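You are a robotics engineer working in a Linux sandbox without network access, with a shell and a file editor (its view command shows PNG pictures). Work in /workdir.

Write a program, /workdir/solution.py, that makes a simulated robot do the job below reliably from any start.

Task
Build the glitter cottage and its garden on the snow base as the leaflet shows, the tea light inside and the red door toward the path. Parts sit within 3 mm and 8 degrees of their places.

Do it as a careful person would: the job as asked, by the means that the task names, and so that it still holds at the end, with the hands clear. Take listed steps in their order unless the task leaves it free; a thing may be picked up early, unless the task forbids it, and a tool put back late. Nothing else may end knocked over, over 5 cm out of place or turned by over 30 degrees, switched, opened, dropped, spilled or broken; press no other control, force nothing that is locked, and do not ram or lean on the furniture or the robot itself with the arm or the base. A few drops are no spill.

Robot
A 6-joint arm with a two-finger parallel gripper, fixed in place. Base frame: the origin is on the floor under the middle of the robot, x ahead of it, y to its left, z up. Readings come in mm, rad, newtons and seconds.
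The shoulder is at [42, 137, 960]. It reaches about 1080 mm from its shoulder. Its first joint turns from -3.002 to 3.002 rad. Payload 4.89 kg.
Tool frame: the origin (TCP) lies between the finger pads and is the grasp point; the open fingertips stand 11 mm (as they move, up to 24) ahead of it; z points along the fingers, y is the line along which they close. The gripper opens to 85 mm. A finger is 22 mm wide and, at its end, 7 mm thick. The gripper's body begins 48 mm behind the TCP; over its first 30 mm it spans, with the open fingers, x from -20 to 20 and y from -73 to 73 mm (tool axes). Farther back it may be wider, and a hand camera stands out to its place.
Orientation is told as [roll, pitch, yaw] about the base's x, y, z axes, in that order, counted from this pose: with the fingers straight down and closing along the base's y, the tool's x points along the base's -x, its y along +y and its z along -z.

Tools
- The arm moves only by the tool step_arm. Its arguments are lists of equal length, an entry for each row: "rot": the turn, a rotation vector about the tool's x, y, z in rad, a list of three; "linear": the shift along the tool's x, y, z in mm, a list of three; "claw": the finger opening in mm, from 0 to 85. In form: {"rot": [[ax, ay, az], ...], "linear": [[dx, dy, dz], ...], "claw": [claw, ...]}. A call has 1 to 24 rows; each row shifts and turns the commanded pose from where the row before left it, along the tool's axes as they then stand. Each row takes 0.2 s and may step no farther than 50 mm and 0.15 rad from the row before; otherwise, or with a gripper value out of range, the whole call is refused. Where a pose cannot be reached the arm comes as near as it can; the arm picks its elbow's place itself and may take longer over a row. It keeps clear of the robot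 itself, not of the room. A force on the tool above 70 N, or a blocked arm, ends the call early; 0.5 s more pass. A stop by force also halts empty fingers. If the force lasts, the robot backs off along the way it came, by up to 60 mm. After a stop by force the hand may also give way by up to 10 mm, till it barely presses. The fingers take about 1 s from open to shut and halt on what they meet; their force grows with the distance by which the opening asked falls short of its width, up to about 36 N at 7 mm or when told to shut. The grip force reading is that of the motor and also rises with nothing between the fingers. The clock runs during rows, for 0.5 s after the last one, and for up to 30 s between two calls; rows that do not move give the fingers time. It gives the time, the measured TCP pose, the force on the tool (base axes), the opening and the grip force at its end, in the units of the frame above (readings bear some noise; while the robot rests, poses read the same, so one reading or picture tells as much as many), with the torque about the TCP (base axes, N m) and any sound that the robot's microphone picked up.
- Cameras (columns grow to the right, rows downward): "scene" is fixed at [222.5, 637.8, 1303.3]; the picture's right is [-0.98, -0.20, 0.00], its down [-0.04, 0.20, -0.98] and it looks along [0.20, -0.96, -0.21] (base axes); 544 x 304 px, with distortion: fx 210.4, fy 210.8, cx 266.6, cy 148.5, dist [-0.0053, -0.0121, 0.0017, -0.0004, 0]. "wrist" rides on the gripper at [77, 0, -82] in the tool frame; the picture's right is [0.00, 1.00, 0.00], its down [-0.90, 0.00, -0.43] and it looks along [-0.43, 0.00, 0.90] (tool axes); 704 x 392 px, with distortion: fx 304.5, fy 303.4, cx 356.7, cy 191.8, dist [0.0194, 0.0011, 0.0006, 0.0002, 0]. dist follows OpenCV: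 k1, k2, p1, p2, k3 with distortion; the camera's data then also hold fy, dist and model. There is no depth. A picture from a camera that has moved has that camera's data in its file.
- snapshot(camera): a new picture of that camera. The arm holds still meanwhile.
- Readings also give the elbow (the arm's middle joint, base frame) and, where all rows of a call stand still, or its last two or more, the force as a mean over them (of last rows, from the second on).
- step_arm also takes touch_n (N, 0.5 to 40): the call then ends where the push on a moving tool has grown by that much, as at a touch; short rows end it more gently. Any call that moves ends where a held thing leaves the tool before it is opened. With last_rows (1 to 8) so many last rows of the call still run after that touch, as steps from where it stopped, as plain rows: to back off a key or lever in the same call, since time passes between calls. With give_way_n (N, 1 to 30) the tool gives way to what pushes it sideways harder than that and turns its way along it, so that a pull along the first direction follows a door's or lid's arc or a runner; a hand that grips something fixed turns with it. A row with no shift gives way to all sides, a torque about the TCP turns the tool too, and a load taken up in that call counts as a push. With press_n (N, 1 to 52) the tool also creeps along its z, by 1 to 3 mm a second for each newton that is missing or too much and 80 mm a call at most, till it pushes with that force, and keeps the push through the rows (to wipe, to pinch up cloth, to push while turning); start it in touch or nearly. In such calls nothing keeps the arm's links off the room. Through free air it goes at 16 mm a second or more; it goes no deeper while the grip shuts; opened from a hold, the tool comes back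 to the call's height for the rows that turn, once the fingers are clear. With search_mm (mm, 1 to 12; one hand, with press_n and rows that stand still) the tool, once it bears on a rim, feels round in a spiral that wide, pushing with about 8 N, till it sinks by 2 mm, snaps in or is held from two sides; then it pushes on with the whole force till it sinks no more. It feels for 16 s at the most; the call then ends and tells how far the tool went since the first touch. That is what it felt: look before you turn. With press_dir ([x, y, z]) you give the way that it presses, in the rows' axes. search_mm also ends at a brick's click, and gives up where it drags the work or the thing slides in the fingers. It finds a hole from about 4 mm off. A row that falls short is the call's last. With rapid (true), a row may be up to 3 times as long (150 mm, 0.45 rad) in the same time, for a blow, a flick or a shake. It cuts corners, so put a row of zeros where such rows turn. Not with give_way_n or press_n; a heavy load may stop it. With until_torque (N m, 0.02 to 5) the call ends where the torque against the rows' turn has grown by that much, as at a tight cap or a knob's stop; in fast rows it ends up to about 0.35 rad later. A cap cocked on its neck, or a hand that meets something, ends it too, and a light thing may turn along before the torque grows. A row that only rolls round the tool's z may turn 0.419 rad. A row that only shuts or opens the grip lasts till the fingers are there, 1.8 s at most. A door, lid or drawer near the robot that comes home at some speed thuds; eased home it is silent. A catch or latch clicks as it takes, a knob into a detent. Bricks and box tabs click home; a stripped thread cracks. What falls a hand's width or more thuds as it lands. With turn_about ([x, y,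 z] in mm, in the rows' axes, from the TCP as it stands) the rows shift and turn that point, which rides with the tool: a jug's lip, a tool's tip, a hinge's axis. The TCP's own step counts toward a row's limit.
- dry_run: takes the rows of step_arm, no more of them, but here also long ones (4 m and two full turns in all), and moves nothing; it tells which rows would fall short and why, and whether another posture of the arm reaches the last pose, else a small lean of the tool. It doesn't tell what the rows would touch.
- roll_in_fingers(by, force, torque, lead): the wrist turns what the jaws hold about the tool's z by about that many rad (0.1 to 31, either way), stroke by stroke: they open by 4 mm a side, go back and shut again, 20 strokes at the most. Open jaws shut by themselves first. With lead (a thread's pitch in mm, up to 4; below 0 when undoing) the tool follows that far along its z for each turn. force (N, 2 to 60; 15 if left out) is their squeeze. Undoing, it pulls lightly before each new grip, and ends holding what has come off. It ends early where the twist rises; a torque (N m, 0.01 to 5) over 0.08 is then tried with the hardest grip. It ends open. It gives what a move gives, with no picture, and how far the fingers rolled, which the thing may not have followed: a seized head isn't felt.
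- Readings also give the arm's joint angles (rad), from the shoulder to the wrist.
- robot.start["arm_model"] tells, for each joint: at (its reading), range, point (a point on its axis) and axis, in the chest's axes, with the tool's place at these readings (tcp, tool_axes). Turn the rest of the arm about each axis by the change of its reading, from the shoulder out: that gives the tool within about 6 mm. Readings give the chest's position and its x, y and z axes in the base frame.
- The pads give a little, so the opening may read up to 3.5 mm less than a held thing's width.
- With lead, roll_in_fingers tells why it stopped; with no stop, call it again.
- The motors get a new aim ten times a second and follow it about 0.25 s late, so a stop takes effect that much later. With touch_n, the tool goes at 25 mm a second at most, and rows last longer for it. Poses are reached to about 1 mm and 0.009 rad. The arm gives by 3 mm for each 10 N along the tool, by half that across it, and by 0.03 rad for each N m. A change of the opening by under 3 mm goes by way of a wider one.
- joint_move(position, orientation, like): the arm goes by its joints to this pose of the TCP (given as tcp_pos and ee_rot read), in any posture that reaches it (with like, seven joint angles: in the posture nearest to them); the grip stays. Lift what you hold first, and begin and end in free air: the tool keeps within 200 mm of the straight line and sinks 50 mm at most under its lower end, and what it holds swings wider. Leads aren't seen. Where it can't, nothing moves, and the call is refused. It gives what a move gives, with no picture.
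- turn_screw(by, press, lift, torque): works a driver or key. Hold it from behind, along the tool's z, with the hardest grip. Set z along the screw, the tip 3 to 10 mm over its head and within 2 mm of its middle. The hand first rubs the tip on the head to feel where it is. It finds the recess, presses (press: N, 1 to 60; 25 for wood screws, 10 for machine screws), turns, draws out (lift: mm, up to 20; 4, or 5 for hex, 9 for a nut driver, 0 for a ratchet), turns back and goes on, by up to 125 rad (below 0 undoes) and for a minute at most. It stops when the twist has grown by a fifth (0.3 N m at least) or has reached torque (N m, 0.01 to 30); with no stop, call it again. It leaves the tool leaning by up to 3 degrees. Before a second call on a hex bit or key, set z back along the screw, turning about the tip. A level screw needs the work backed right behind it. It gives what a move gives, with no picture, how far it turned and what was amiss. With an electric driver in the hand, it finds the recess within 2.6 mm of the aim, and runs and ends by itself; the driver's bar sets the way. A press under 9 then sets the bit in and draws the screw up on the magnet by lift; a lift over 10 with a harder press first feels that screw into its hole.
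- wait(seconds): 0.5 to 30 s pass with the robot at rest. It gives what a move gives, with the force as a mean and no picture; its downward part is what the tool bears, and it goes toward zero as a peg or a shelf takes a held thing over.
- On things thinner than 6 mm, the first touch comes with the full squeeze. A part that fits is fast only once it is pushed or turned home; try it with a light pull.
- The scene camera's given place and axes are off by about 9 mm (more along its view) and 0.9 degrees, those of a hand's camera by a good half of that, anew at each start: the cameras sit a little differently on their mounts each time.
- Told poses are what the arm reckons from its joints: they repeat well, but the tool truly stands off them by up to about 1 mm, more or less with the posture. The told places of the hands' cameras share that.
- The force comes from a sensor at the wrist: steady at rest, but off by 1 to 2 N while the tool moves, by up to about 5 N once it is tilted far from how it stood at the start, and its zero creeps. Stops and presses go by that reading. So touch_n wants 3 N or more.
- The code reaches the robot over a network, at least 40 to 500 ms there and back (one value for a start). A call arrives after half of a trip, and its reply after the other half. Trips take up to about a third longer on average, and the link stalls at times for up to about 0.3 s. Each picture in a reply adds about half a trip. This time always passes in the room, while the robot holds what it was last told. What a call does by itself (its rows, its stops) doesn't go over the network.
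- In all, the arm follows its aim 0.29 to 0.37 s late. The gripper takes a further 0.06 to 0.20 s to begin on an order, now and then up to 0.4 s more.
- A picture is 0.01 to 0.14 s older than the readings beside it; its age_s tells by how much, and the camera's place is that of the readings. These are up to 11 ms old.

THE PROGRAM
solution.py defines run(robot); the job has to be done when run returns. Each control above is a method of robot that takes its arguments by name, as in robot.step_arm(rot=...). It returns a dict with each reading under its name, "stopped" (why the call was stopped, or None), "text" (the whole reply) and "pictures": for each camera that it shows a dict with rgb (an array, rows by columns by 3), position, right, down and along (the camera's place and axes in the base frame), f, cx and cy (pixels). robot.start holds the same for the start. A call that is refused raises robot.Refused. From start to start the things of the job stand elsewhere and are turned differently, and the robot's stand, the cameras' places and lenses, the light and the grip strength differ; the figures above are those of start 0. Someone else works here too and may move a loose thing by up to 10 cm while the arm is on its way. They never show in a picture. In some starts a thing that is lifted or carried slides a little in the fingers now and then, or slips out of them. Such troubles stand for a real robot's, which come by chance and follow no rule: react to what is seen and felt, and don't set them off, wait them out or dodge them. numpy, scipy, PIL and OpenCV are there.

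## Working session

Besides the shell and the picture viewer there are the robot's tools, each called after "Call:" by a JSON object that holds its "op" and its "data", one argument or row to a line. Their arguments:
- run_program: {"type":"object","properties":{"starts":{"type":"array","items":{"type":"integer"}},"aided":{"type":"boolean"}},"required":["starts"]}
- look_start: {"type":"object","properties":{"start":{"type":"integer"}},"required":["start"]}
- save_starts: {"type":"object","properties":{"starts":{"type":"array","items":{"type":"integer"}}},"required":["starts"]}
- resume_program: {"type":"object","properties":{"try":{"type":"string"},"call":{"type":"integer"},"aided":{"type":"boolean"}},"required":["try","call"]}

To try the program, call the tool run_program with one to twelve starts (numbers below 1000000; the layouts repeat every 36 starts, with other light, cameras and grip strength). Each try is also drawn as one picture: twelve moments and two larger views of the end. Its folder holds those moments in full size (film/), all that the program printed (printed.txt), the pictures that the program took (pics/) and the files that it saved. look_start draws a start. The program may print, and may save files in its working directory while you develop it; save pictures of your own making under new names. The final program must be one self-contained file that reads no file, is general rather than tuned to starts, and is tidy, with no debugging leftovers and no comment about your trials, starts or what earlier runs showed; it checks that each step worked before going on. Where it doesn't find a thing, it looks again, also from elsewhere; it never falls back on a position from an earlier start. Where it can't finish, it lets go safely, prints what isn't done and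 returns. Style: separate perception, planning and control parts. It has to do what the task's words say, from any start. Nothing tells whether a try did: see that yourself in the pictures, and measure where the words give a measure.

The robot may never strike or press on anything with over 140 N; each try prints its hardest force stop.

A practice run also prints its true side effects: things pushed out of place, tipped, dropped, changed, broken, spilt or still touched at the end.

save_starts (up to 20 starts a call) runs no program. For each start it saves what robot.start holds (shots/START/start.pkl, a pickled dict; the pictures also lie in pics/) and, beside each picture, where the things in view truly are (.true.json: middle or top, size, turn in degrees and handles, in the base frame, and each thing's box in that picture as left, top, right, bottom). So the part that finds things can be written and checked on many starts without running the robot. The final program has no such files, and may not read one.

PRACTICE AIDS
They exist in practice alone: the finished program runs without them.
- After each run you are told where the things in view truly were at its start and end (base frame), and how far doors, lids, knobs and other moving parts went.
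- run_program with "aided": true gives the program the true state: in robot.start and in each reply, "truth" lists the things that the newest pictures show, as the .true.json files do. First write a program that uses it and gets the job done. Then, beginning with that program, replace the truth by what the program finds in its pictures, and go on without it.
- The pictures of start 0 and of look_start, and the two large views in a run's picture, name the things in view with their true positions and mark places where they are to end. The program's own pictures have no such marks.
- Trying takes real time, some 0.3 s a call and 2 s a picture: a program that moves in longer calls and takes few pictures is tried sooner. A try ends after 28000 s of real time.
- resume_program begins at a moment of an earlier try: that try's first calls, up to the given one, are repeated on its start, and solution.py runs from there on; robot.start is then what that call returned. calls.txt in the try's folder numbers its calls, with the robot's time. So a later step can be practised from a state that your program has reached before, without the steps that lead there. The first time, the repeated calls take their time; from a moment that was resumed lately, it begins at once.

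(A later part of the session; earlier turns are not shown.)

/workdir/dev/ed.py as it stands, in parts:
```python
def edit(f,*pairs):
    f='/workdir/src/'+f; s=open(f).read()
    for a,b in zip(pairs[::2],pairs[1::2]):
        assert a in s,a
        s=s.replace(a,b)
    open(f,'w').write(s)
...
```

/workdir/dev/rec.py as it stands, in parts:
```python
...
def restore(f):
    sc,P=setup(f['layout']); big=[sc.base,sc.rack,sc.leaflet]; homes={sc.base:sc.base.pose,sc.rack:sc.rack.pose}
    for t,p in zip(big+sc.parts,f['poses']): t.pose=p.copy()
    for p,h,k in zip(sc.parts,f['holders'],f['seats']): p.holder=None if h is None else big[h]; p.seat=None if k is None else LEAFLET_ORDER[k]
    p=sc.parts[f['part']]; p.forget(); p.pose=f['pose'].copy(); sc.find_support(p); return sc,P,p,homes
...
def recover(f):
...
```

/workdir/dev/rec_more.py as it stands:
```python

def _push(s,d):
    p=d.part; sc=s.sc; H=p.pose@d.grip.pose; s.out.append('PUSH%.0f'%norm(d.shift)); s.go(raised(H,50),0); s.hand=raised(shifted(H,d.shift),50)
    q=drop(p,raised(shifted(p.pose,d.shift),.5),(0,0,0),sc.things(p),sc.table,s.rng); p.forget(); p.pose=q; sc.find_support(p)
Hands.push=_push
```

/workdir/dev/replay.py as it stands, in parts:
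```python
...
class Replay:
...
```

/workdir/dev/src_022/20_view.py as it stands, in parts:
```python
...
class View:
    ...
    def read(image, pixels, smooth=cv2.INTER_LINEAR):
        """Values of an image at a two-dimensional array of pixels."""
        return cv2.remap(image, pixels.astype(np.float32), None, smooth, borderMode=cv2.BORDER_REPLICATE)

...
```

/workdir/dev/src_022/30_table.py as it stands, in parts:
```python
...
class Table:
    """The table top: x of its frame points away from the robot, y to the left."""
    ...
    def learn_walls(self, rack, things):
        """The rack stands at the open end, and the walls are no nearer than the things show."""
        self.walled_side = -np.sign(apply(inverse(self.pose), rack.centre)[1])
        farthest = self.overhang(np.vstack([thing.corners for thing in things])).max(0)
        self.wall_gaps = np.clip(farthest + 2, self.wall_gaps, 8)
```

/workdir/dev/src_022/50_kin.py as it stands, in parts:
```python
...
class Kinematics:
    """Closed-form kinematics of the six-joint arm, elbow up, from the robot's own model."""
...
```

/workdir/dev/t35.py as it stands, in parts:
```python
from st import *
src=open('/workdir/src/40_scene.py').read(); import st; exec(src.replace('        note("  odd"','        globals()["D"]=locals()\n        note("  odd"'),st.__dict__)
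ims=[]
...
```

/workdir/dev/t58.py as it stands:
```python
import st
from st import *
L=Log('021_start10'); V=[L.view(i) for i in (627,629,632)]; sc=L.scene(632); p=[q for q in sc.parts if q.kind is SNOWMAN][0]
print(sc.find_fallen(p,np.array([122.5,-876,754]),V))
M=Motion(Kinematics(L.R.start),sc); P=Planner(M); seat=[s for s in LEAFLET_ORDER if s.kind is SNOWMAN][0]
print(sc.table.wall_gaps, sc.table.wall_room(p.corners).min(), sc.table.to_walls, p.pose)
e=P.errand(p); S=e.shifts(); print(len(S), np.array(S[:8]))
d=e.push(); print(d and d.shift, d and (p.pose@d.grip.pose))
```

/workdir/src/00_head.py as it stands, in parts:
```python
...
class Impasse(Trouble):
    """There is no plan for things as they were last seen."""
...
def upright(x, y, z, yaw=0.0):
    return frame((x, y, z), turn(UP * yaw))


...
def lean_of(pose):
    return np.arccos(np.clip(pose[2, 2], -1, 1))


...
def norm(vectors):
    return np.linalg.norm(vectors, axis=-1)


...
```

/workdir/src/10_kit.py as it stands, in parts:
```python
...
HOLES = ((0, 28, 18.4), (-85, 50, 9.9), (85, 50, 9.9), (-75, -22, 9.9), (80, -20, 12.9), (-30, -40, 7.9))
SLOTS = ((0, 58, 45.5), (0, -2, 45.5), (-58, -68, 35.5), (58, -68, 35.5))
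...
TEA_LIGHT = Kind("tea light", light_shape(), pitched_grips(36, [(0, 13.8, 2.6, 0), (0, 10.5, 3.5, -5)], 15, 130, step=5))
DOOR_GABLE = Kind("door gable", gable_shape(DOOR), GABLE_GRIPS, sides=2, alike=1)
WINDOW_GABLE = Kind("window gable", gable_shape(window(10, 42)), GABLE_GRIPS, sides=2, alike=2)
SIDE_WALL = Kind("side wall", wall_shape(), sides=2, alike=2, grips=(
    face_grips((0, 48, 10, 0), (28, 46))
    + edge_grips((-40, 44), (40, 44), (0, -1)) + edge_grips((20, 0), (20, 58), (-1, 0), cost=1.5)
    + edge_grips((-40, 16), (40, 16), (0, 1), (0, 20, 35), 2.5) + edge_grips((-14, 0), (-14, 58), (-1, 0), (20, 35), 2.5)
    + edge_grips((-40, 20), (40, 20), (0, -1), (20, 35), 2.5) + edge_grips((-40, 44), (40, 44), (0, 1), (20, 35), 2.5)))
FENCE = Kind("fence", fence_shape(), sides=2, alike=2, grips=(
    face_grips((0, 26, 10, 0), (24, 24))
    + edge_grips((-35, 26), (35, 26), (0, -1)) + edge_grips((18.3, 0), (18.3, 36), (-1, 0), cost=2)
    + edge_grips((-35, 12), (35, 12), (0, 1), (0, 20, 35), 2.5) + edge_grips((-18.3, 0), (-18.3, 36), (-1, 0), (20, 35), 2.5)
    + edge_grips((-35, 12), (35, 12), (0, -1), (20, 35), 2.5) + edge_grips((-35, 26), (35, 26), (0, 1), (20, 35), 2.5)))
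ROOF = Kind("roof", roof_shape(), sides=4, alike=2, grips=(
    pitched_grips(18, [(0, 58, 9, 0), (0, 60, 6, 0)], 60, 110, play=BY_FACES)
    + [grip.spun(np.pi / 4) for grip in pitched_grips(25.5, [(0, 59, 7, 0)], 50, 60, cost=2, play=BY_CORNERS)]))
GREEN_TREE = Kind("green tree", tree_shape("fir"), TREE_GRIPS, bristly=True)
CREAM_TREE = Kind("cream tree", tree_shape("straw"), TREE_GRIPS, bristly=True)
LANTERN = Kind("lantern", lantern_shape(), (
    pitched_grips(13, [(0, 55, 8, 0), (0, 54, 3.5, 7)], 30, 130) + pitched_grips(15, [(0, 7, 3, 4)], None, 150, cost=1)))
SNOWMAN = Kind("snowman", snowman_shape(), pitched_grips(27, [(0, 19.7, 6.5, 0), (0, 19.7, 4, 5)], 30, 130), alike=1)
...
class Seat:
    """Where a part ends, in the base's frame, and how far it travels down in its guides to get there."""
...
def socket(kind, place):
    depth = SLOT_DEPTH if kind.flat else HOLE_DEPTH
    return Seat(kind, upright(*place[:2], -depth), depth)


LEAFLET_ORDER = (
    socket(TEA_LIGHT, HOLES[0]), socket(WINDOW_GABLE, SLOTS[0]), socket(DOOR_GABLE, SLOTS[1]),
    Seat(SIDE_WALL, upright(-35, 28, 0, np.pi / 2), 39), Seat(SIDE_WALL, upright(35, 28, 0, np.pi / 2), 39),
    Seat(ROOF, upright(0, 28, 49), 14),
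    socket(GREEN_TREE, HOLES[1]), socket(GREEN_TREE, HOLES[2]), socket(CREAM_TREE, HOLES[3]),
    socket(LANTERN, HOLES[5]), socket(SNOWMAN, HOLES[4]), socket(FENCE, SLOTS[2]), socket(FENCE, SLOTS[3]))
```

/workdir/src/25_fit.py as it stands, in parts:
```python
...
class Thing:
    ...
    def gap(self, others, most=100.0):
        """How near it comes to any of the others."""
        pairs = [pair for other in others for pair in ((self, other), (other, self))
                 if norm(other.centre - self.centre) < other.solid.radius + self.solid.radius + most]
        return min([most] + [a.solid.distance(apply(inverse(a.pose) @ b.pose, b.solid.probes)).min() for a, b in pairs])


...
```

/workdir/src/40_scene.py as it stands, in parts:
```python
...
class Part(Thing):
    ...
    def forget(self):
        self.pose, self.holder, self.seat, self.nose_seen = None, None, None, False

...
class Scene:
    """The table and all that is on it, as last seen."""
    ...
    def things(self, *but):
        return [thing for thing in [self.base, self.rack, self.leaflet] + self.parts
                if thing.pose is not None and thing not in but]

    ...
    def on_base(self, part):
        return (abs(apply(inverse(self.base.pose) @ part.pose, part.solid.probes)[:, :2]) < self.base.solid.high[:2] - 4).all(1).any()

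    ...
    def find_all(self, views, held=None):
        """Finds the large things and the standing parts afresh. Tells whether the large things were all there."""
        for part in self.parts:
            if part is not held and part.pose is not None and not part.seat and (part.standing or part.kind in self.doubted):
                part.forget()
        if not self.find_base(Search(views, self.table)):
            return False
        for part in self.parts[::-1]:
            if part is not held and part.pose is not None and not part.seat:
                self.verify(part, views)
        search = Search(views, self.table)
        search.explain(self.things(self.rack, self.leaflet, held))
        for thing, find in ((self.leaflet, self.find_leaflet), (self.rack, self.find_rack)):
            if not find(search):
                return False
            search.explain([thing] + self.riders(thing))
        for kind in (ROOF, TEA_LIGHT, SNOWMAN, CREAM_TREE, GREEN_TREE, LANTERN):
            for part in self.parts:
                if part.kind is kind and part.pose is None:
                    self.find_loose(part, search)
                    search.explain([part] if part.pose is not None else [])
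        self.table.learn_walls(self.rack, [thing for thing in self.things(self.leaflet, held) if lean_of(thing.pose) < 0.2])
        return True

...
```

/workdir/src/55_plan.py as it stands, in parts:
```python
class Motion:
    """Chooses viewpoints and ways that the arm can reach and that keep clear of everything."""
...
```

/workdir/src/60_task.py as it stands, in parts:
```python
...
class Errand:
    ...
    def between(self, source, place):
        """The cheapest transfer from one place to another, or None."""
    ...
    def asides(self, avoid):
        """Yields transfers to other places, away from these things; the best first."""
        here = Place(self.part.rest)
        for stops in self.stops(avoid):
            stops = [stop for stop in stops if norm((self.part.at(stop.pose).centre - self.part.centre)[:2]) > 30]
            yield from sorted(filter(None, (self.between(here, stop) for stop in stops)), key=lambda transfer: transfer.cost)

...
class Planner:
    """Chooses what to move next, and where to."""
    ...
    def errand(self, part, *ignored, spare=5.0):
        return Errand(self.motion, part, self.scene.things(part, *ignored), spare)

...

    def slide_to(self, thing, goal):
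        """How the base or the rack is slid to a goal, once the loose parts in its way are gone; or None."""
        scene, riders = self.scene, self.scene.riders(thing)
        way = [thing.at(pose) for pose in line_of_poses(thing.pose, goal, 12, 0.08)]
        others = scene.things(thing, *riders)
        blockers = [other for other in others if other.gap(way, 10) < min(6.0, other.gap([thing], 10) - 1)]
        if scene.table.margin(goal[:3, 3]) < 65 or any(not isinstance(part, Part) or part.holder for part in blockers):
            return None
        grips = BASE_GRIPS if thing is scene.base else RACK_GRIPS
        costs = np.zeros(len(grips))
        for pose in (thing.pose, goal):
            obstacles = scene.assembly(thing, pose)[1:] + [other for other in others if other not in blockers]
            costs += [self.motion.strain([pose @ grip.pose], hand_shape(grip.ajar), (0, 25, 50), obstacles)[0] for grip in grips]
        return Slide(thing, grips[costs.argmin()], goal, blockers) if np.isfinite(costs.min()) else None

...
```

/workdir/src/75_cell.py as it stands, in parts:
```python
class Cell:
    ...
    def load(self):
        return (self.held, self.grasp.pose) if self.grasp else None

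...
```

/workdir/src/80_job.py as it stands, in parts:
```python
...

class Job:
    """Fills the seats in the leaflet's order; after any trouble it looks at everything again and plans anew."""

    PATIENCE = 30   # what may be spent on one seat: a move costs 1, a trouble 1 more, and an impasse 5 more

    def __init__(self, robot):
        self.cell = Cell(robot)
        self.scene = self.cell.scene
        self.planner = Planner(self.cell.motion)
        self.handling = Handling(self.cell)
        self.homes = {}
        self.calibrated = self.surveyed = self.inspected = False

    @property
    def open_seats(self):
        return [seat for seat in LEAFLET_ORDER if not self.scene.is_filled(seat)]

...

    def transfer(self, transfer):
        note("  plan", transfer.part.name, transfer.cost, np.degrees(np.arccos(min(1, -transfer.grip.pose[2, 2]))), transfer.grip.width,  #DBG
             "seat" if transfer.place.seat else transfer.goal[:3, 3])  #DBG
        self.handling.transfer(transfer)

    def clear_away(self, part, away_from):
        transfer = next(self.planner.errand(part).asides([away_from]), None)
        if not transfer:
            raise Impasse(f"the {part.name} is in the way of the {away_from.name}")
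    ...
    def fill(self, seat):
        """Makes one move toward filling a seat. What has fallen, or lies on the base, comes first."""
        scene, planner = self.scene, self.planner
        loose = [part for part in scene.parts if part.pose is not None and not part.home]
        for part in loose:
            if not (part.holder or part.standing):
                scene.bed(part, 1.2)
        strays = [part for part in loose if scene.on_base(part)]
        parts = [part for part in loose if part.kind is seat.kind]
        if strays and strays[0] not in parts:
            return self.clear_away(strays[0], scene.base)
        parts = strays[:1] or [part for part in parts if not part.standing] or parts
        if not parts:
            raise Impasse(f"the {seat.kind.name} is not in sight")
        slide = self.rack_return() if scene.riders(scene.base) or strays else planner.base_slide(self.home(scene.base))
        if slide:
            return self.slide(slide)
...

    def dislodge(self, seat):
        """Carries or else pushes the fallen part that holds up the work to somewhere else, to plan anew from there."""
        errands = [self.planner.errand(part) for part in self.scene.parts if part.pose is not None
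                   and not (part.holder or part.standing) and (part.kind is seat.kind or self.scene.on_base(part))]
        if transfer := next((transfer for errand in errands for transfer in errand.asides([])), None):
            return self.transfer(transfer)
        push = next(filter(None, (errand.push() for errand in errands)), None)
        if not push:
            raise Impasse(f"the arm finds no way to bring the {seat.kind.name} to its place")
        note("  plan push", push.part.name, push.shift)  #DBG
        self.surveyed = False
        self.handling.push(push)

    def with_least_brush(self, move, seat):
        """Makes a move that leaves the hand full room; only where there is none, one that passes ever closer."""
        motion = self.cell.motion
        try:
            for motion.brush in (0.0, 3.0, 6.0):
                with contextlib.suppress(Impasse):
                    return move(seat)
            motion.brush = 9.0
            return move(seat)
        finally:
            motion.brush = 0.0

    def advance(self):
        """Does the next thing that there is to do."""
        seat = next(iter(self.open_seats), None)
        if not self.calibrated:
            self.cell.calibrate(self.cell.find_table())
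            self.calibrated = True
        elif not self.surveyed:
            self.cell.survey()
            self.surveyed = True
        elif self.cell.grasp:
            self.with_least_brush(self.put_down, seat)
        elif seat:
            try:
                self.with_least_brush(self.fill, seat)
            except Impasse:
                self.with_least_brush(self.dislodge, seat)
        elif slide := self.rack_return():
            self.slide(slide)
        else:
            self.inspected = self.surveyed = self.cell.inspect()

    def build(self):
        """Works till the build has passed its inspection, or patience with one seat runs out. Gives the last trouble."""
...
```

```bash
cd /workdir/dev; cat > e.py <<'E'
from ed import *
edit('60_task.py',
'''    def slide_to(self, thing, goal):
''',
'''    def dismantling(self, part):
        """A transfer that takes off a seated part, if that is on the way to a loose one that no grip gets at; or None."""
        scene = self.scene
        seated = [other for seat in LEAFLET_ORDER[::-1] for other in scene.parts if other.seat is seat and other is not part]
        house = [other for other in seated if other.seat in HOUSE]
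        garden = sorted((other for other in seated if other not in house), key=lambda other: other.gap([part], 150))[:3]
        groups = [garden[:some] + house[:more] for some in range(len(garden) + 1) for more in range(len(house) + 1)]
        for group in sorted(groups + [[other] for other in garden[1:]], key=len):
            if any(self.errand(part, *group).asides([scene.base])):
                transfers = (transfer for other in group if other not in house[1:]
                             for transfer in self.errand(other).asides([scene.base, part]))
                return next(transfers, None)
        return None

    def slide_to(self, thing, goal):
''')
edit('10_kit.py',
'''LEAFLET_ORDER = (
    socket(TEA_LIGHT, HOLES[0]), socket(WINDOW_GABLE, SLOTS[0]), socket(DOOR_GABLE, SLOTS[1]),
    Seat(SIDE_WALL, upright(-35, 28, 0, np.pi / 2), 39), Seat(SIDE_WALL, upright(35, 28, 0, np.pi / 2), 39),
    Seat(ROOF, upright(0, 28, 49), 14),
    socket(GREEN_TREE, HOLES[1]), socket(GREEN_TREE, HOLES[2]), socket(CREAM_TREE, HOLES[3]),
    socket(LANTERN, HOLES[5]), socket(SNOWMAN, HOLES[4]), socket(FENCE, SLOTS[2]), socket(FENCE, SLOTS[3]))
''',
'''HOUSE = (socket(TEA_LIGHT, HOLES[0]), socket(WINDOW_GABLE, SLOTS[0]), socket(DOOR_GABLE, SLOTS[1]),
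         Seat(SIDE_WALL, upright(-35, 28, 0, np.pi / 2), 39), Seat(SIDE_WALL, upright(35, 28, 0, np.pi / 2), 39),
         Seat(ROOF, upright(0, 28, 49), 14))
GARDEN = (socket(GREEN_TREE, HOLES[1]), socket(GREEN_TREE, HOLES[2]), socket(CREAM_TREE, HOLES[3]),
          socket(LANTERN, HOLES[5]), socket(SNOWMAN, HOLES[4]), socket(FENCE, SLOTS[2]), socket(FENCE, SLOTS[3]))
LEAFLET_ORDER = HOUSE + GARDEN
''')
edit('40_scene.py',
'''        for part in self.parts:
            if part is not held and part.pose is not None and not part.seat and (part.standing or part.kind in self.doubted):
                part.forget()
''',
'''        stood = {part: part.centre for part in self.parts if part is not held and part.pose is not None
                 and not part.seat and (part.standing or part.kind in self.doubted)}
        for part in stood:
            part.forget()
''',
'''        self.table.learn_walls(self.rack, [thing for thing in self.things(self.leaflet, held) if lean_of(thing.pose) < 0.2])
''',
'''        for part, point in stood.items():
            if part.pose is None and all(norm(other.centre - point) > 10 for other in self.things()):
                self.doubted.setdefault(part.kind, point)
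        self.table.learn_walls(self.rack, [thing for thing in self.things(self.leaflet, held) if lean_of(thing.pose) < 0.2])
''')
edit('80_job.py',
'''        self.homes = {}
''','''        self.homes = {}
        self.hemmed = None      # a loose part for whose sake seated ones have been taken off
''',
'''        self.handling.transfer(transfer)

    def clear_away''','''        self.handling.transfer(transfer)
        if transfer.part is self.hemmed:
            self.hemmed = None

    def clear_away''',
'''        """Makes one move toward filling a seat. What has fallen, or lies on the base, comes first."""
''','''        """Makes one move toward filling a seat. What has fallen, or is in the way of the build, comes first."""
''',
'''        strays = [part for part in loose if scene.on_base(part)]
''','''        strays = [part for part in loose if self.is_stray(part)]
''',
'''    def transfer(self, transfer):
''','''    def is_stray(self, part):
        return part is self.hemmed or self.scene.on_base(part)

    def hindrances(self, seat):
        """The parts that are out of order and hold up the work on a seat."""
        return [part for part in self.scene.parts if part.pose is not None and not part.holder
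                and (self.is_stray(part) or part.kind is seat.kind and not part.standing)]

    def transfer(self, transfer):
''',
'''        errands = [self.planner.errand(part) for part in self.scene.parts if part.pose is not None
                   and not (part.holder or part.standing) and (part.kind is seat.kind or self.scene.on_base(part))]
''','''        errands = [self.planner.errand(part) for part in self.hindrances(seat) if not part.standing]
''',
'''    def dislodge(self, seat):
''','''    def dismantle(self, seat):
        """Takes a seated part off again, to get at one that has come to rest close to the build."""
        for part in self.hindrances(seat):
            if transfer := self.planner.dismantling(part):
                self.hemmed = part
                return self.transfer(transfer)
        raise Impasse("there is nothing to take off")

    def dislodge(self, seat):
''',
'''            self.with_least_brush(self.put_down, seat)
        elif seat:
            try:
                self.with_least_brush(self.fill, seat)
            except Impasse:
                self.with_least_brush(self.dislodge, seat)
''','''            self.first_possible(seat, (self.put_down, ROOMY + TIGHT))
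        elif seat:
            self.first_possible(seat, (self.fill, ROOMY), (self.dismantle, ROOMY[-1:]), (self.fill, TIGHT),
                                (self.dislodge, ROOMY + TIGHT))
''',
'''class Job:
''','''# By how much the hand's generous shape may overlap light things.
ROOMY, TIGHT = (0.0, 3.0), (6.0, 9.0)


class Job:
''')
between('80_job.py','    def with_least_brush','    def advance',
'''    def first_possible(self, seat, *moves):
        """Makes the first of the moves that has a way, each with the least of its overlaps that gives it one."""
        motion, impasses = self.cell.motion, []
        for move, brushes in moves:
            for motion.brush in brushes:
                try:
                    return move(seat)
                except Impasse as impasse:
                    impasses.append(impasse)
                finally:
                    motion.brush = 0.0
        raise impasses[-1]

''')
E
python3 e.py && sh build.sh; cat common.py; ls -t t7*.py | head -3; grep -l "Planner(" t*.py | tr '\n' ' '; cat t68.py | head -60
```

```text
3234 solution.py
import pickle,sys,glob,json,time,os
def load(*names):
    g=sys._getframe(1).f_globals
    for f in sorted(glob.glob('/workdir/src/*.py')):
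        if not names or any(os.path.basename(f).startswith(n) for n in names): exec(compile(open(f).read(),f,'exec'),g)
import numpy as np,cv2
np.set_printoptions(precision=2,suppress=True,linewidth=170)
def sheet(ims,n=3):
    ims=list(ims)
    while len(ims)%n: ims=ims+[ims[0]*0]
    return np.vstack([np.hstack(ims[i:i+n]) for i in range(0,len(ims),n)])
def things(s):
    T={}
    for cam in ['scene','wrist']:
        for t in json.load(open(f'/workdir/shots/{s}/pics/000_{cam}.true.json'))['things']:
            T[(t['name'],tuple(t['centre']))]=t
    return list(T.values())
def truth_things(g,T):
    """list of (name, solid, pose) from truth"""
    out=[]
    for t in T:
        n=t['name']; x,y,z=t['centre']; yaw=np.radians(t['yaw']); f=t['foot_top_z'][0]
        S=g.setdefault('_S',{}) 
        if not S: S.update({'snow base':g['base_shape'](),'door gable':g['gable_shape'](g['block']((-11,11),(-3.5,-1.4),(10,50),'red',False)),'window gable':g['gable_shape'](g['window'](11,40)),'side wall':g['wall_shape'](),'picket fence':g['fence_shape'](),'snowy roof':g['roof_shape'](),'battery tea light':g['light_shape'](),'green brush tree':g['tree_shape']('fir'),'cream brush tree':g['tree_shape']('straw'),'toy snowman':g['snowman_shape'](),'toy lantern post':g['lantern_shape'](),'slotted drying rack':g['rack_shape']()})
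        if n in S: out.append((n,S[n],g['upright'](x,y,764 if n=='snow base' else f,yaw)))
    return out
def render(g,v,TT,step=2):
    ys,xs=np.mgrid[0:v.size[1]:step,0:v.size[0]:step]; r=v.rays(np.c_[xs.ravel(),ys.ravel()].astype(float))
    d=np.full(len(r),np.inf); lab=np.full(len(r),'',dtype='U24')
    for n,s,p in TT:
        ip=g['inverse'](p); dd,k=s.cast(g['apply'](ip,v.eye),r@p[:3,:3]); m=dd<d; d[m]=dd[m]; lab[m]=np.char.add(s.colours[k[m]],'/'+n.split()[-1])
    return lab.reshape(xs.shape),d.reshape(xs.shape)
def tthings(g,T):
    out=[g['Thing'](n,s,p) for n,s,p in truth_things(g,T)]
    for t in T:
        if 'leaflet' in t['name']:
            y=np.radians(t['yaw']+90); out.append(g['Thing']('leaflet',g['leaflet_shape'](),g['upright'](*(np.array(t['centre'])-96.5*g['heading'](y))[:2],750,y)))
    return out
def overlay(g,v,items,k=2,crop=None,reach=1.0,size=None):
    """items: list of (thing, others)"""
    im=np.clip((v.light*v.gain*.17)**(1/2.2)*255,0,255).astype('u1')[:,:,::-1]; im=cv2.resize(im,None,fx=k,fy=k,interpolation=cv2.INTER_CUBIC)
    for t,o in items:
        e=g['trace'](v,t,[x for x in o if x is not t],reach); m=e.misfit(t.pose); p=v.project(g['apply'](t.pose,e.points))
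        for q,f,r in zip(p,e.found,m):
            c=(0,0,255) if not f else (0,255,0) if abs(r)<.5 else (0,255,255)
            cv2.circle(im,tuple(np.round(((q+.5)*k-.5)*4).astype(int)),max(2,k),c,-1,cv2.LINE_AA,2)
    if crop is not None:
        c=((v.project(crop)+.5)*k).astype(int); w,h=size or (352,352); im=cv2.copyMakeBorder(im,h,h,w,w,0); c=np.clip(c,-w//2+1,v.size*k+w//2-1); im=im[c[1]+h//2:c[1]+h//2+h,c[0]+w//2:c[0]+w//2+w]
    return im
t79.py
t78.py
t77.py
t44.py t47.py t48.py t58.py t62.py t63.py from t67 import *
acc=0;w=0;ims=[]
az,el=np.meshgrid(np.radians(np.arange(-60,60.1,1)),np.radians(np.arange(50,-50.1,-1)))
for n in N:
    sc,s,v=setup(n); y=truth(n,s)
    if y is None: continue
    pose=upright(*s.pose[:3,3],np.radians(y)); e=apply(inverse(pose),v.eye); b=np.degrees(np.arctan2(e[0],-e[1]))
    if abs(b)>45: continue
    P=np.stack([10.3*np.cos(el)*np.sin(az),-10.3*np.cos(el)*np.cos(az),37.5+10.3*np.sin(el)],-1)
    L=v.read(v.tones,v.project(apply(pose,P)))[...,2]; L=L-np.percentile(L,75); acc=acc+L;w+=1
    ims.append(cv2.resize(np.clip(200+90*L,0,255).astype('u1'),None,fx=2,fy=2)); cv2.putText(ims[-1],'%.0f %.0f'%(b,np.degrees(np.arctan2(e[2]-37,norm(e[:2])))),(2,195),0,.5,0)
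m=acc/w; ims.append(cv2.resize(np.clip(200+90*m,0,255).astype('u1'),None,fx=2,fy=2))
for sl in (slice(20,55),slice(65,100)):
    z=m[34:60,sl]; k=np.unravel_index(z.argmin(),z.shape); print(np.degrees(az[34:60,sl][k]),np.degrees(el[34:60,sl][k]),z.min())
cv2.imwrite('/workdir/view/a.png',sheet(ims,6))
```

```bash
cd /workdir/dev; wc -l sim.py phys.py t58.py t62.py t63.py; cat t62.py; cat t63.py; head -50 phys.py
```

```text
  48 sim.py
  44 phys.py
   8 t58.py
  15 t62.py
  21 t63.py
 136 total
import rec
from rec import *
exec(open('t53.py').read().split('for i in map')[0].split('\n',1)[1])
import pickle
from replay import Replay
run=sys.argv[1]; R=Replay(run); S=pickle.load(open(R.dir+'/states.pkl','rb'))
for i in map(int,sys.argv[2:]):
    d=S[min(k for k in S if k>=i)]; sc=Scene(); sc.table=Table(*d['table']); big=[sc.base,sc.rack,sc.leaflet]
    for t,p in zip(big+sc.parts,d['poses']): t.pose=p
    for p,h,k in zip(sc.parts,d['holders'],d['seats']): p.holder=None if h is None else big[h]; p.seat=None if k is None else LEAFLET_ORDER[k]
    P=Planner(Motion(Kinematics(R.start),sc)); p=[q for q in sc.parts if q.pose is not None and not q.standing][0]; sc.bed(p,1.2); e=P.errand(p); here=Place(p.rest)
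    for P.motion.brush in (0,9):
        here=Place(p.rest); print(i,lie(sc,p),[(row[0].width,round(row[0].cost,1)) for row in p.kind.rows if np.isfinite(e.strain(here,row)+np.array([g.cost for g in row])).any()],[len(t) for t in e.stops()], len(list(e.perches(p.pose[:3,:3]))))
    ims.append(near(sc,p,f'{i} '+lie(sc,p).replace(p.name,''),.75,420))
cv2.imwrite('/workdir/view/a.png',sheet(ims,4))
import rec
from rec import *
import pickle
from replay import Replay
run=sys.argv[1]; R=Replay(run); S=pickle.load(open(R.dir+'/states.pkl','rb'))
for i in map(int,sys.argv[2:]):
    d=S[min(k for k in S if k>=i)]; sc=Scene(); sc.table=Table(*d['table']); big=[sc.base,sc.rack,sc.leaflet]
    for t,p in zip(big+sc.parts,d['poses']): t.pose=p
    for p,h,k in zip(sc.parts,d['holders'],d['seats']): p.holder=None if h is None else big[h]; p.seat=None if k is None else LEAFLET_ORDER[k]
    P=Planner(Motion(Kinematics(R.start),sc)); p=[q for q in sc.parts if q.pose is not None and not q.standing][0]; e=P.errand(p); M=P.motion
    print(i,p.name,'in base',as_six(inverse(sc.base.pose)@p.pose).round(2), 'rest', as_six(inverse(sc.base.pose)@p.rest).round(2), 'normal', p.pose[:3,1].round(3))
    for row in p.kind.rows:
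        for g in row:
            if not g.edgewise: continue
            h=p.rest@g.pose
            if h[2,2]>0: continue
            sh=hand_shape(g.ajar,round(g.width))
            rooms={t.name:round(float(M.room(h,[(sh,np.eye(4))],[t])[0]),1) for t in e.obstacles}
            print('  ',round(g.cost,2),M.comfortable(h[None])[0],'tipz',round(apply(h,sh.corners)[:,2].min()-sc.table.height,1),{k:v for k,v in rooms.items() if v<6}) if (not np.isfinite(g.cost) or g.cost>=2) else None
    print('base tilt', sc.base.pose[2,:2].round(4), 'base z', sc.base.pose[2,3]-sc.table.height, 'rack', sc.rack.pose[2,:2].round(4), sc.rack.pose[2,3]-sc.table.height)
    pr=apply(p.pose,p.solid.probes); print('clear',(pr[:,2]-sc.floor(pr)).min())
"""a rough rigid body drop among fixed things"""
from scn import *
_S={}
def hard(solid):
    if solid not in _S:
        P=solid.pieces
        if P[0].colour=='white' and P[1].colour=='shade': P=[block((-110,110),(-80,80),(-14,0),'white')]
        else: P=[p for p in P if p.colour not in('shade','pane','carrot')]
        _S[solid]=Solid(P)
    return _S[solid]
def near(solid,pts,m):
    h=pts@solid.planes[:,:3].T+solid.planes[:,3]; D=np.maximum.reduceat(h,solid.first,axis=1); k=D.argmin(1); d=D.min(1); I=(d<m).nonzero()[0]
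    e=np.r_[solid.first[1:],len(solid.planes)]
    return I,d[I],np.array([solid.planes[solid.first[k[i]]+h[i,solid.first[k[i]]:e[k[i]]].argmax(),:3] for i in I]).reshape(-1,3)
def drop(part,pose,v,things,table,rng,mu=.55,dt=.002):
    S=hard(part.solid); sk=S.skin[0]; com=sk.mean(0); q=sk-com; J=np.linalg.inv((q*q).sum(1).mean()*np.eye(3)-q.T@q/len(q))
    P=S.probes-com; R=pose[:3,:3].copy(); c=apply(pose,com); w=rng.normal(size=3)*.8; v=np.array(v,float); still=0; rad=norm(P).max()
    T=[(hard(t.solid),t.pose,inverse(t.pose),apply(t.pose,hard(t.solid).probes)) for t in things]
    for step in range(1200):
        v[2]-=9810*dt; m=(norm(v)+norm(w)*rad)*dt+.3; r=P@R.T; X=c+r; C=[]
        I=((X[:,2]<table.height+m)&(table.margin(X)>0)).nonzero()[0]; C.append((r[I],np.tile(UP,(len(I),1)),X[I,2]-table.height))
        for ax,n in ((0,-table.pose[:3,0]),(1,-table.pose[:3,1]*table.walled_side)):
            d=2-table.overhang(X)[:,ax]; I=(d<m).nonzero()[0]; C.append((r[I],np.tile(n,(len(I),1)),d[I]))
        for s,A,B,pr in T:
            l=apply(B,c)
            if norm(np.maximum(np.maximum(s.low-l,l-s.high),0))>rad+m: continue
            I,d,n=near(s,apply(B,X),m); C.append((r[I],n@A[:3,:3].T,d))
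            p=pr[norm(pr-c)<rad+m]-c
            if len(p): I,d,n=near(S,p@R+com,m); C.append((p[I],-n@R.T,d))
        r,n,d=(np.concatenate(x) for x in zip(*C))
        if len(d):
            if len(d)>24:
                k=np.unique(np.r_[np.argsort(d)[:6],((r@rng.normal(size=(3,18)))-8*d[:,None]).argmax(0)]); r,n,d=r[k],n[k],d[k]
            t1=unit(np.cross(n,[.3,.8,.52])); t2=np.cross(n,t1); Dn=np.stack([n,t1,t2],1); G=np.concatenate([Dn,np.cross(r[:,None],Dn)],2).reshape(-1,6)
            Mi=np.eye(6); Mi[3:,3:]=R@J@R.T; A=G@Mi@G.T; b=G@np.r_[v,w]; b[::3]+=np.where(d>0,d,.1*d)/dt
            L=1/np.linalg.eigvalsh(G.T@G@Mi if 0 else np.linalg.cholesky(Mi).T@G.T@G@np.linalg.cholesky(Mi))[-1]; x=y=np.zeros(len(b))
            for it in range(40):
                z=(y-L*(A@y+b)).reshape(-1,3); z[:,0]=np.maximum(z[:,0],0); t=np.hypot(z[:,1],z[:,2])+1e-12; z[:,1:]*=np.minimum(1,mu*z[:,0]/t)[:,None]; z=z.ravel(); y=z+it/(it+3)*(z-x); x=z
            u=np.r_[v,w]+Mi@G.T@x; v,w=u[:3],u[3:]*(1-3*dt)
        c=c+v*dt; R=turn(w*dt)@R
        still=still+1 if norm(v)+norm(w)*rad<8 else 0
        if still>40: break
        if c[2]<table.height-60: return None
    return frame(c-R@com,R)
```

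```bash
cd /workdir/dev; cat rec.py; cat scn.py; head -12 t53.py; cat gen.py | head -40
```

```text
"""plans the recovery from each stored fall with the job's own logic"""
from common import *
load()
exec(''.join(open('scn.py').readlines()[2:]).split("if __name__")[0])
from phys import drop
off=lambda a,b:''
F=[f for n in sorted(glob.glob('falls*.pkl')) for f in pickle.load(open(n,'rb'))]
def restore(f):
    sc,P=setup(f['layout']); big=[sc.base,sc.rack,sc.leaflet]; homes={sc.base:sc.base.pose,sc.rack:sc.rack.pose}
    for t,p in zip(big+sc.parts,f['poses']): t.pose=p.copy()
    for p,h,k in zip(sc.parts,f['holders'],f['seats']): p.holder=None if h is None else big[h]; p.seat=None if k is None else LEAFLET_ORDER[k]
    p=sc.parts[f['part']]; p.forget(); p.pose=f['pose'].copy(); sc.find_support(p); return sc,P,p,homes
def lie(sc,p):
    low=p.corners[:,2].min()-sc.table.height; a=np.degrees(np.arccos(min(1,abs(p.pose[2,1])))) if p.kind.flat else np.degrees(lean_of(p.pose))
    return f"{p.name} a{a:.0f} z{low:.0f} r{norm(p.centre[:2]-[60,0]):.0f}"
class Hands:
    def __init__(s,M,out): s.M=M; s.sc=M.scene; s.out=out; s.hand=s.home=M.overlook(s.sc.table.point(-.4,-.45,380),s.sc.table.point(.25,-.6),SC[0]['mount']); s.rng=np.random.default_rng(0)
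    def go(s,goal,op,held=None):
        if not s.M.route(s.hand,goal,op,held): s.out.append('NOROUTE'+('L' if held else 'e')+'%d%d'%tuple(bool(next(s.M.exits(q,s.M.bodies(op,held),s.sc.things(*([held[0]] if held else [])),s.sc.table.height+152),None)) for q in (s.hand,goal)))
        s.hand=goal
    def transfer(s,t):
        p=t.part; H=p.rest@t.grip.pose; s.out.append((p.name[:4] if p is not s.part else '')+('E' if t.grip.edgewise else '')+'%.0f>%.0f'%tuple(np.degrees(np.arccos(np.clip([-H[2,2],-(t.goal@t.grip.pose)[2,2]],-1,1))))+('S' if t.place.seat else 'R' if t.place.holder else 'T')+(f'b{s.M.brush:.0f}' if s.M.brush else ''))
        s.go(shifted(H,overhead(p.solid,p.rest,t.grip)*way_up(H)),t.grip.ajar); s.hand=raised(H,22)
        s.go(raised(t.goal@t.grip.pose,t.place.depth+30),t.grip.width,(p,inverse(t.grip.pose)))
        s.hand=shifted(t.goal@t.grip.pose,way_up(t.goal@t.grip.pose)*max(t.place.depth+30,overhead(p.solid,t.goal,t.grip)))
        p.pose=tipped(p.solid,t.goal) if t.place.after else t.goal; p.holder=t.place.holder; p.seat=t.place.seat
    def slide(s,sl): s.out.append('['+sl.thing.name[:4]+']'); s.sc.move(sl.thing,sl.goal)
exec(open('rec_more.py').read())
def recover(f):
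    sc,P,p,homes=restore(f); j=Job.__new__(Job); out=[]; j.scene=sc; j.planner=P; j.homes=homes; j.handling=Hands(P.motion,out); j.handling.part=p
    j.cell=type('C',(),dict(motion=P.motion,grasp=None,scene=sc,find_nose=lambda s,p:setattr(p,'nose_seen',True)))(); head=lie(sc,p); t0=time.time()
    for _ in range(14):
        if p.home or p.standing and not sc.on_base(p) and p.kind is not j.open_seats[0].kind: break
        try: j.with_least_brush(j.fill,j.open_seats[0])
        except Impasse as e:
            try: j.with_least_brush(j.dislodge,j.open_seats[0])
            except Impasse: out.append('FAIL'); break
    else: out.append('FAIL-LOOP')
    return f"{head} {time.time()-t0:.0f}s "+' '.join(out)
if __name__=='__main__':
    for i in eval(sys.argv[1]):
        if i<len(F): print(i,F[i]['layout'],recover(F[i]) if F[i]['pose'] is not None else 'FLOOR %s'%LEAFLET_ORDER[F[i]['part']].kind.name,flush=True)
from common import *
load("0","1","2","3","4","5","6")
def note(*a): pass
SC=pickle.load(open('/workdir/dev/scenes.pkl','rb'))
def setup(s):
    d=SC[s]; sc=Scene(); sc.table=Table(*d['table'])
    for t,p in zip([sc.base,sc.rack,sc.leaflet]+sc.parts,d['poses']): t.pose=p.copy()
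    for p in sc.parts:
        p.nose_seen=True
        if p.kind.flat: p.holder=sc.rack
    sc.table.learn_walls(sc.rack,sc.things(sc.leaflet))
    return sc,Planner(Motion(Kinematics(d["start"]),sc))
COL={'white':(250,250,250),'wood':(80,140,190),'paper':(200,225,235),'blue':(190,130,60),'pink':(170,130,230),'red':(30,30,170),'fir':(40,90,20),'straw':(150,200,220),'black':(0,0,0),'socket':(120,150,170),'hand':(90,90,90)}
def top(sc,label='',k=.55,extra=()):
    im=np.full((int(680*k),int(880*k),3),60,'u1'); T=inverse(sc.table.pose)
    def px(P): q=apply(T,P); return np.round(np.c_[440-q[:,1],290-q[:,0]]*k).astype('i4')
    cv2.fillConvexPoly(im,px(np.array([sc.table.point(a,b) for a,b in((-1,-1),(-1,1),(1,1),(1,-1))])),(110,130,80))
    P=[(apply(t.pose,p.corners),p.colour) for t in list(sc.things())+list(extra) for p in t.solid.pieces if p.colour!='shade']
    for c,col in sorted(P,key=lambda a:a[0][:,2].max()):
        h=cv2.convexHull(px(c)); cv2.fillConvexPoly(im,h,COL.get(col,(215,215,215))); cv2.polylines(im,[h],True,tuple(int(.7*x) for x in COL.get(col,(215,215,215))))
    a=np.linspace(-2,2,200)
    for r in (922,1033): cv2.polylines(im,[px(np.c_[60+r*np.cos(a),r*np.sin(a),0*a])],False,(0,0,255))
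    cv2.putText(im,str(label),(5,20),0,.6,(255,255,255),2); return im
if __name__=='__main__':
    cv2.imwrite('/workdir/view/a.png',sheet([top(setup(int(s))[0],s) for s in sys.argv[1:]],4))
from rec import *
ims=[]
def near(sc,p,label,k=.85,n=230):
    im=np.full((n,n,3),60,'u1'); c=p.centre
    def px(P): q=np.asarray(P)-c; return np.round(np.c_[n/2-q[:,1]*k,n/2-q[:,0]*k]).astype('i4')
    cv2.fillConvexPoly(im,px(np.array([sc.table.point(a,b) for a,b in((-1,-1),(-1,1),(1,1),(1,-1))])),(110,130,80))
    P=[(apply(t.pose,q.corners),q.colour,t is p) for t in sc.things() for q in t.solid.pieces if q.colour!='shade']
    for cs,col,me in sorted(P,key=lambda a:a[0][:,2].max()):
        h=cv2.convexHull(px(cs)); cv2.fillConvexPoly(im,h,COL.get(col,(215,215,215))); cv2.polylines(im,[h],True,(0,0,255) if me else tuple(int(.7*x) for x in COL.get(col,(215,215,215))))
    cv2.putText(im,label,(3,14),0,.42,(0,255,255),1); return im
for i in map(int,sys.argv[1:]):
    sc,P,p,h=restore(F[i]); ims.append(near(sc,p,f'{i} '+lie(sc,p).replace(p.name,'')))
"""fallen states along the planned carries"""
from phys import *
import sim
rng=np.random.default_rng(int(sys.argv[1])); OUT=[]
for s in map(int,sys.argv[2:]):
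    route0=Motion.route
    def route(M,a,b,op,held=None):
        r=route0(M,a,b,op,held)
        if r and held:
            sc=M.scene; p=held[0]; pos=np.array(r)[:,:3,3]; cum=np.cumsum(norm(np.diff(pos,axis=0)))
            k=min(len(r)-2,np.searchsorted(cum,rng.uniform(0,min(cum[-1],420)))); q=drop(p,r[k]@held[1],(pos[k+1]-pos[k])/.2,sc.things(p),sc.table,rng)
            big=[sc.base,sc.rack,sc.leaflet]
            OUT.append(dict(layout=s,part=sc.parts.index(p),pose=q,at=apply(r[k]@held[1],p.solid.centre),poses=[t.pose.copy() for t in big+sc.parts],holders=[big.index(x.holder) if x.holder else None for x in sc.parts],seats=[LEAFLET_ORDER.index(x.seat) if x.seat else None for x in sc.parts]))
        return r
    Motion.route=route; sim.job(s); Motion.route=route0
    pickle.dump(OUT,open(f'/workdir/dev/falls{sys.argv[1]}.pkl','wb'))
```

```bash
cd /workdir/dev; export OMP_NUM_THREADS=1; cat > e.py <<'E'
from ed import *
edit('80_job.py',
'''            self.first_possible(seat, (self.fill, ROOMY), (self.dismantle, ROOMY[-1:]), (self.fill, TIGHT),
                                (self.dislodge, ROOMY + TIGHT))
''','''            self.work_on(seat)
''',
'''    def advance(self):
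''','''    def work_on(self, seat):
        self.first_possible(seat, (self.fill, ROOMY), (self.dismantle, ROOMY[-1:]), (self.fill, TIGHT),
                            (self.dislodge, ROOMY + TIGHT))

    def advance(self):
''')
s=open('rec.py').read()
a=s.index("        try: j.with_least_brush(j.fill"); b=s.index("    else: out.append('FAIL-LOOP')")
s=s[:a]+"        try: j.work_on(j.open_seats[0])\n        except Impasse: out.append('FAIL'); break\n"+s[b:]
s=s.replace("j.homes=homes;","j.homes=homes; j.hemmed=None;").replace("for _ in range(14):\n        if p.home or p.standing and not sc.on_base(p) and p.kind is not j.open_seats[0].kind: break","for _ in range(20):\n        if p.home: break")
s=s.replace("def recover(f):\n    sc,P,p,homes=restore(f);","def recover(f,made=None):\n    sc,P,p,homes=made or restore(f);")
open('rec.py','w').write(s)
E
python3 e.py; sh build.sh; cat rec_more.py; cat > t89.py <<'E'
import rec
from rec import *
from replay import Replay
run=sys.argv[1]; R=Replay(run); S=pickle.load(open(R.dir+'/states.pkl','rb'))
d=S[int(sys.argv[2])]; sc=Scene(); sc.table=Table(*d['table']); big=[sc.base,sc.rack,sc.leaflet]
for t,p in zip(big+sc.parts,d['poses']): t.pose=p
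for p,h,k in zip(sc.parts,d['holders'],d['seats']): p.holder=None if h is None else big[h]; p.seat=None if k is None else LEAFLET_ORDER[k]; p.nose_seen=True
P=Planner(Motion(Kinematics(R.start),sc)); p=[q for q in sc.parts if q.name==sys.argv[3]][0]
print(recover(None,(sc,P,p,{})))
E
timeout 500 python3 t89.py 031_start139 365 lantern; grep -c . r0.log r1.log; grep -h FAIL r0.log r1.log g0.log g1.log x0.log x1.log b0.log b1.log | head -40 | cut -c1-120; ls -lt *.log | head
```

```text
3237 solution.py

def _push(s,d):
    p=d.part; sc=s.sc; H=p.pose@d.grip.pose; s.out.append('PUSH%.0f'%norm(d.shift)); s.go(raised(H,50),0); s.hand=raised(shifted(H,d.shift),50)
    q=drop(p,raised(shifted(p.pose,d.shift),.5),(0,0,0),sc.things(p),sc.table,s.rng); p.forget(); p.pose=q; sc.find_support(p)
Hands.push=_push
lantern a0 z14 r663 15s roof0>0Tb3 NOROUTEL01 0>0Tb3 roof0>0S 10>10S
r0.log:20
r1.log:20
28 2 window gable a40 z0 r939 13s PUSH64 PUSH32 FAIL
190 14 window gable a11 z-3 r989 3s FAIL
203 15 window gable a0 z14 r925 6s PUSH16 PUSH16 FAIL
217 16 window gable a11 z2 r949 2s FAIL
231 17 window gable a32 z-3 r941 6s PUSH16 FAIL
258 19 window gable a21 z14 r1022 9s PUSH32 PUSH16 FAIL
56 4 door gable a0 z15 r950 10s PUSH32 FAIL
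218 16 door gable a10 z6 r959 2s FAIL
2 0 window gable a27 z14 r918 15s door0>2R door2>2R door2>2R door2>2R door2>2R door2>2R door2>2R door2>2R door2>2R door2
28 2 window gable a40 z0 r939 4s FAIL
56 4 door gable a0 z15 r950 4s FAIL
66 4 fence a16 z12 r762 1s FAIL
94 6 fence a5 z10 r797 1s FAIL
96 7 window gable a11 z0 r788 20s side0>2R side2>2R side2>2R side2>2R side2>2R side2>2R side2>2R side2>2R side2>2R side2
118 8 lantern a91 z-1 r897 2s FAIL
130 9 cream tree a104 z15 r839 5s FAIL
138 10 side wall a0 z17 r799 10s side0>2R side2>2R side2>2R side2>2R side2>2R side2>2R side2>2R side2>2R side2>2R side2>
146 10 fence a0 z0 r670 3s FAIL
162 12 window gable a25 z14 r985 4s FAIL
190 14 window gable a11 z-3 r989 4s FAIL
192 14 side wall a5 z-3 r821 4s FAIL
204 15 door gable a23 z6 r891 5s FAIL
218 16 door gable a10 z6 r959 3s FAIL
238 17 cream tree a104 z0 r765 3s FAIL
246 18 side wall a16 z-0 r773 28s side0>2R side2>2R side2>2R side2>2R side2>2R side2>2R side2>2R side2>2R side2>2R side2
252 18 cream tree a126 z-0 r822 1s FAIL
258 19 window gable a21 z14 r1022 3s FAIL
268 19 snowman a99 z-3 r888 3s FAIL
270 19 fence a6 z12 r843 2s FAIL
276 20 roof a136 z-1 r790 9s lant0>0T lant0>0T lant0>0T lant0>0T lant0>0T lant0>0T lant0>0T lant0>0T lant0>0T lant0>0T l
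286 21 window gable a31 z10 r864 12s door0>2R door2>2R door2>2R door2>2R door2>2R door2>2R door2>2R door2>2R door2>2R do
288 21 side wall a15 z0 r676 4s FAIL
292 21 green tree a104 z0 r763 15s FAIL
304 22 green tree a104 z0 r835 3s FAIL
314 23 door gable a0 z14 r601 37s side0>2R side0>2R side2>2R side2>2R side2>2R side2>2R side2>2R side2>2R side2>2R side2
328 24 door gable a10 z0 r915 16s FAIL
334 24 green tree a104 z0 r779 3s FAIL
344 25 side wall a0 z14 r800 30s roof10>10Tb3 roof10>10Tb3 roof10>10Tb3 roof10>10Tb3 roof10>10Tb3 roof10>10Tb3 roof10>10
348 25 cream tree a104 z0 r940 3s FAIL
362 26 cream tree a104 z0 r655 3s FAIL
-rw-r--r-- 1 agent agent     0 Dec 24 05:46 x0.log
-rw-r--r-- 1 agent agent     0 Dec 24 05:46 x1.log
-rw-r--r-- 1 agent agent  1105 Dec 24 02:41 r0.log
-rw-r--r-- 1 agent agent   997 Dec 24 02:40 r1.log
-rw-r--r-- 1 agent agent 11289 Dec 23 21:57 b1.log
-rw-r--r-- 1 agent agent 11938 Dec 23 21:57 b0.log
-rw-r--r-- 1 agent agent  3361 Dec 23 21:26 g0.log
-rw-r--r-- 1 agent agent  3153 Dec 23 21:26 g1.log
```

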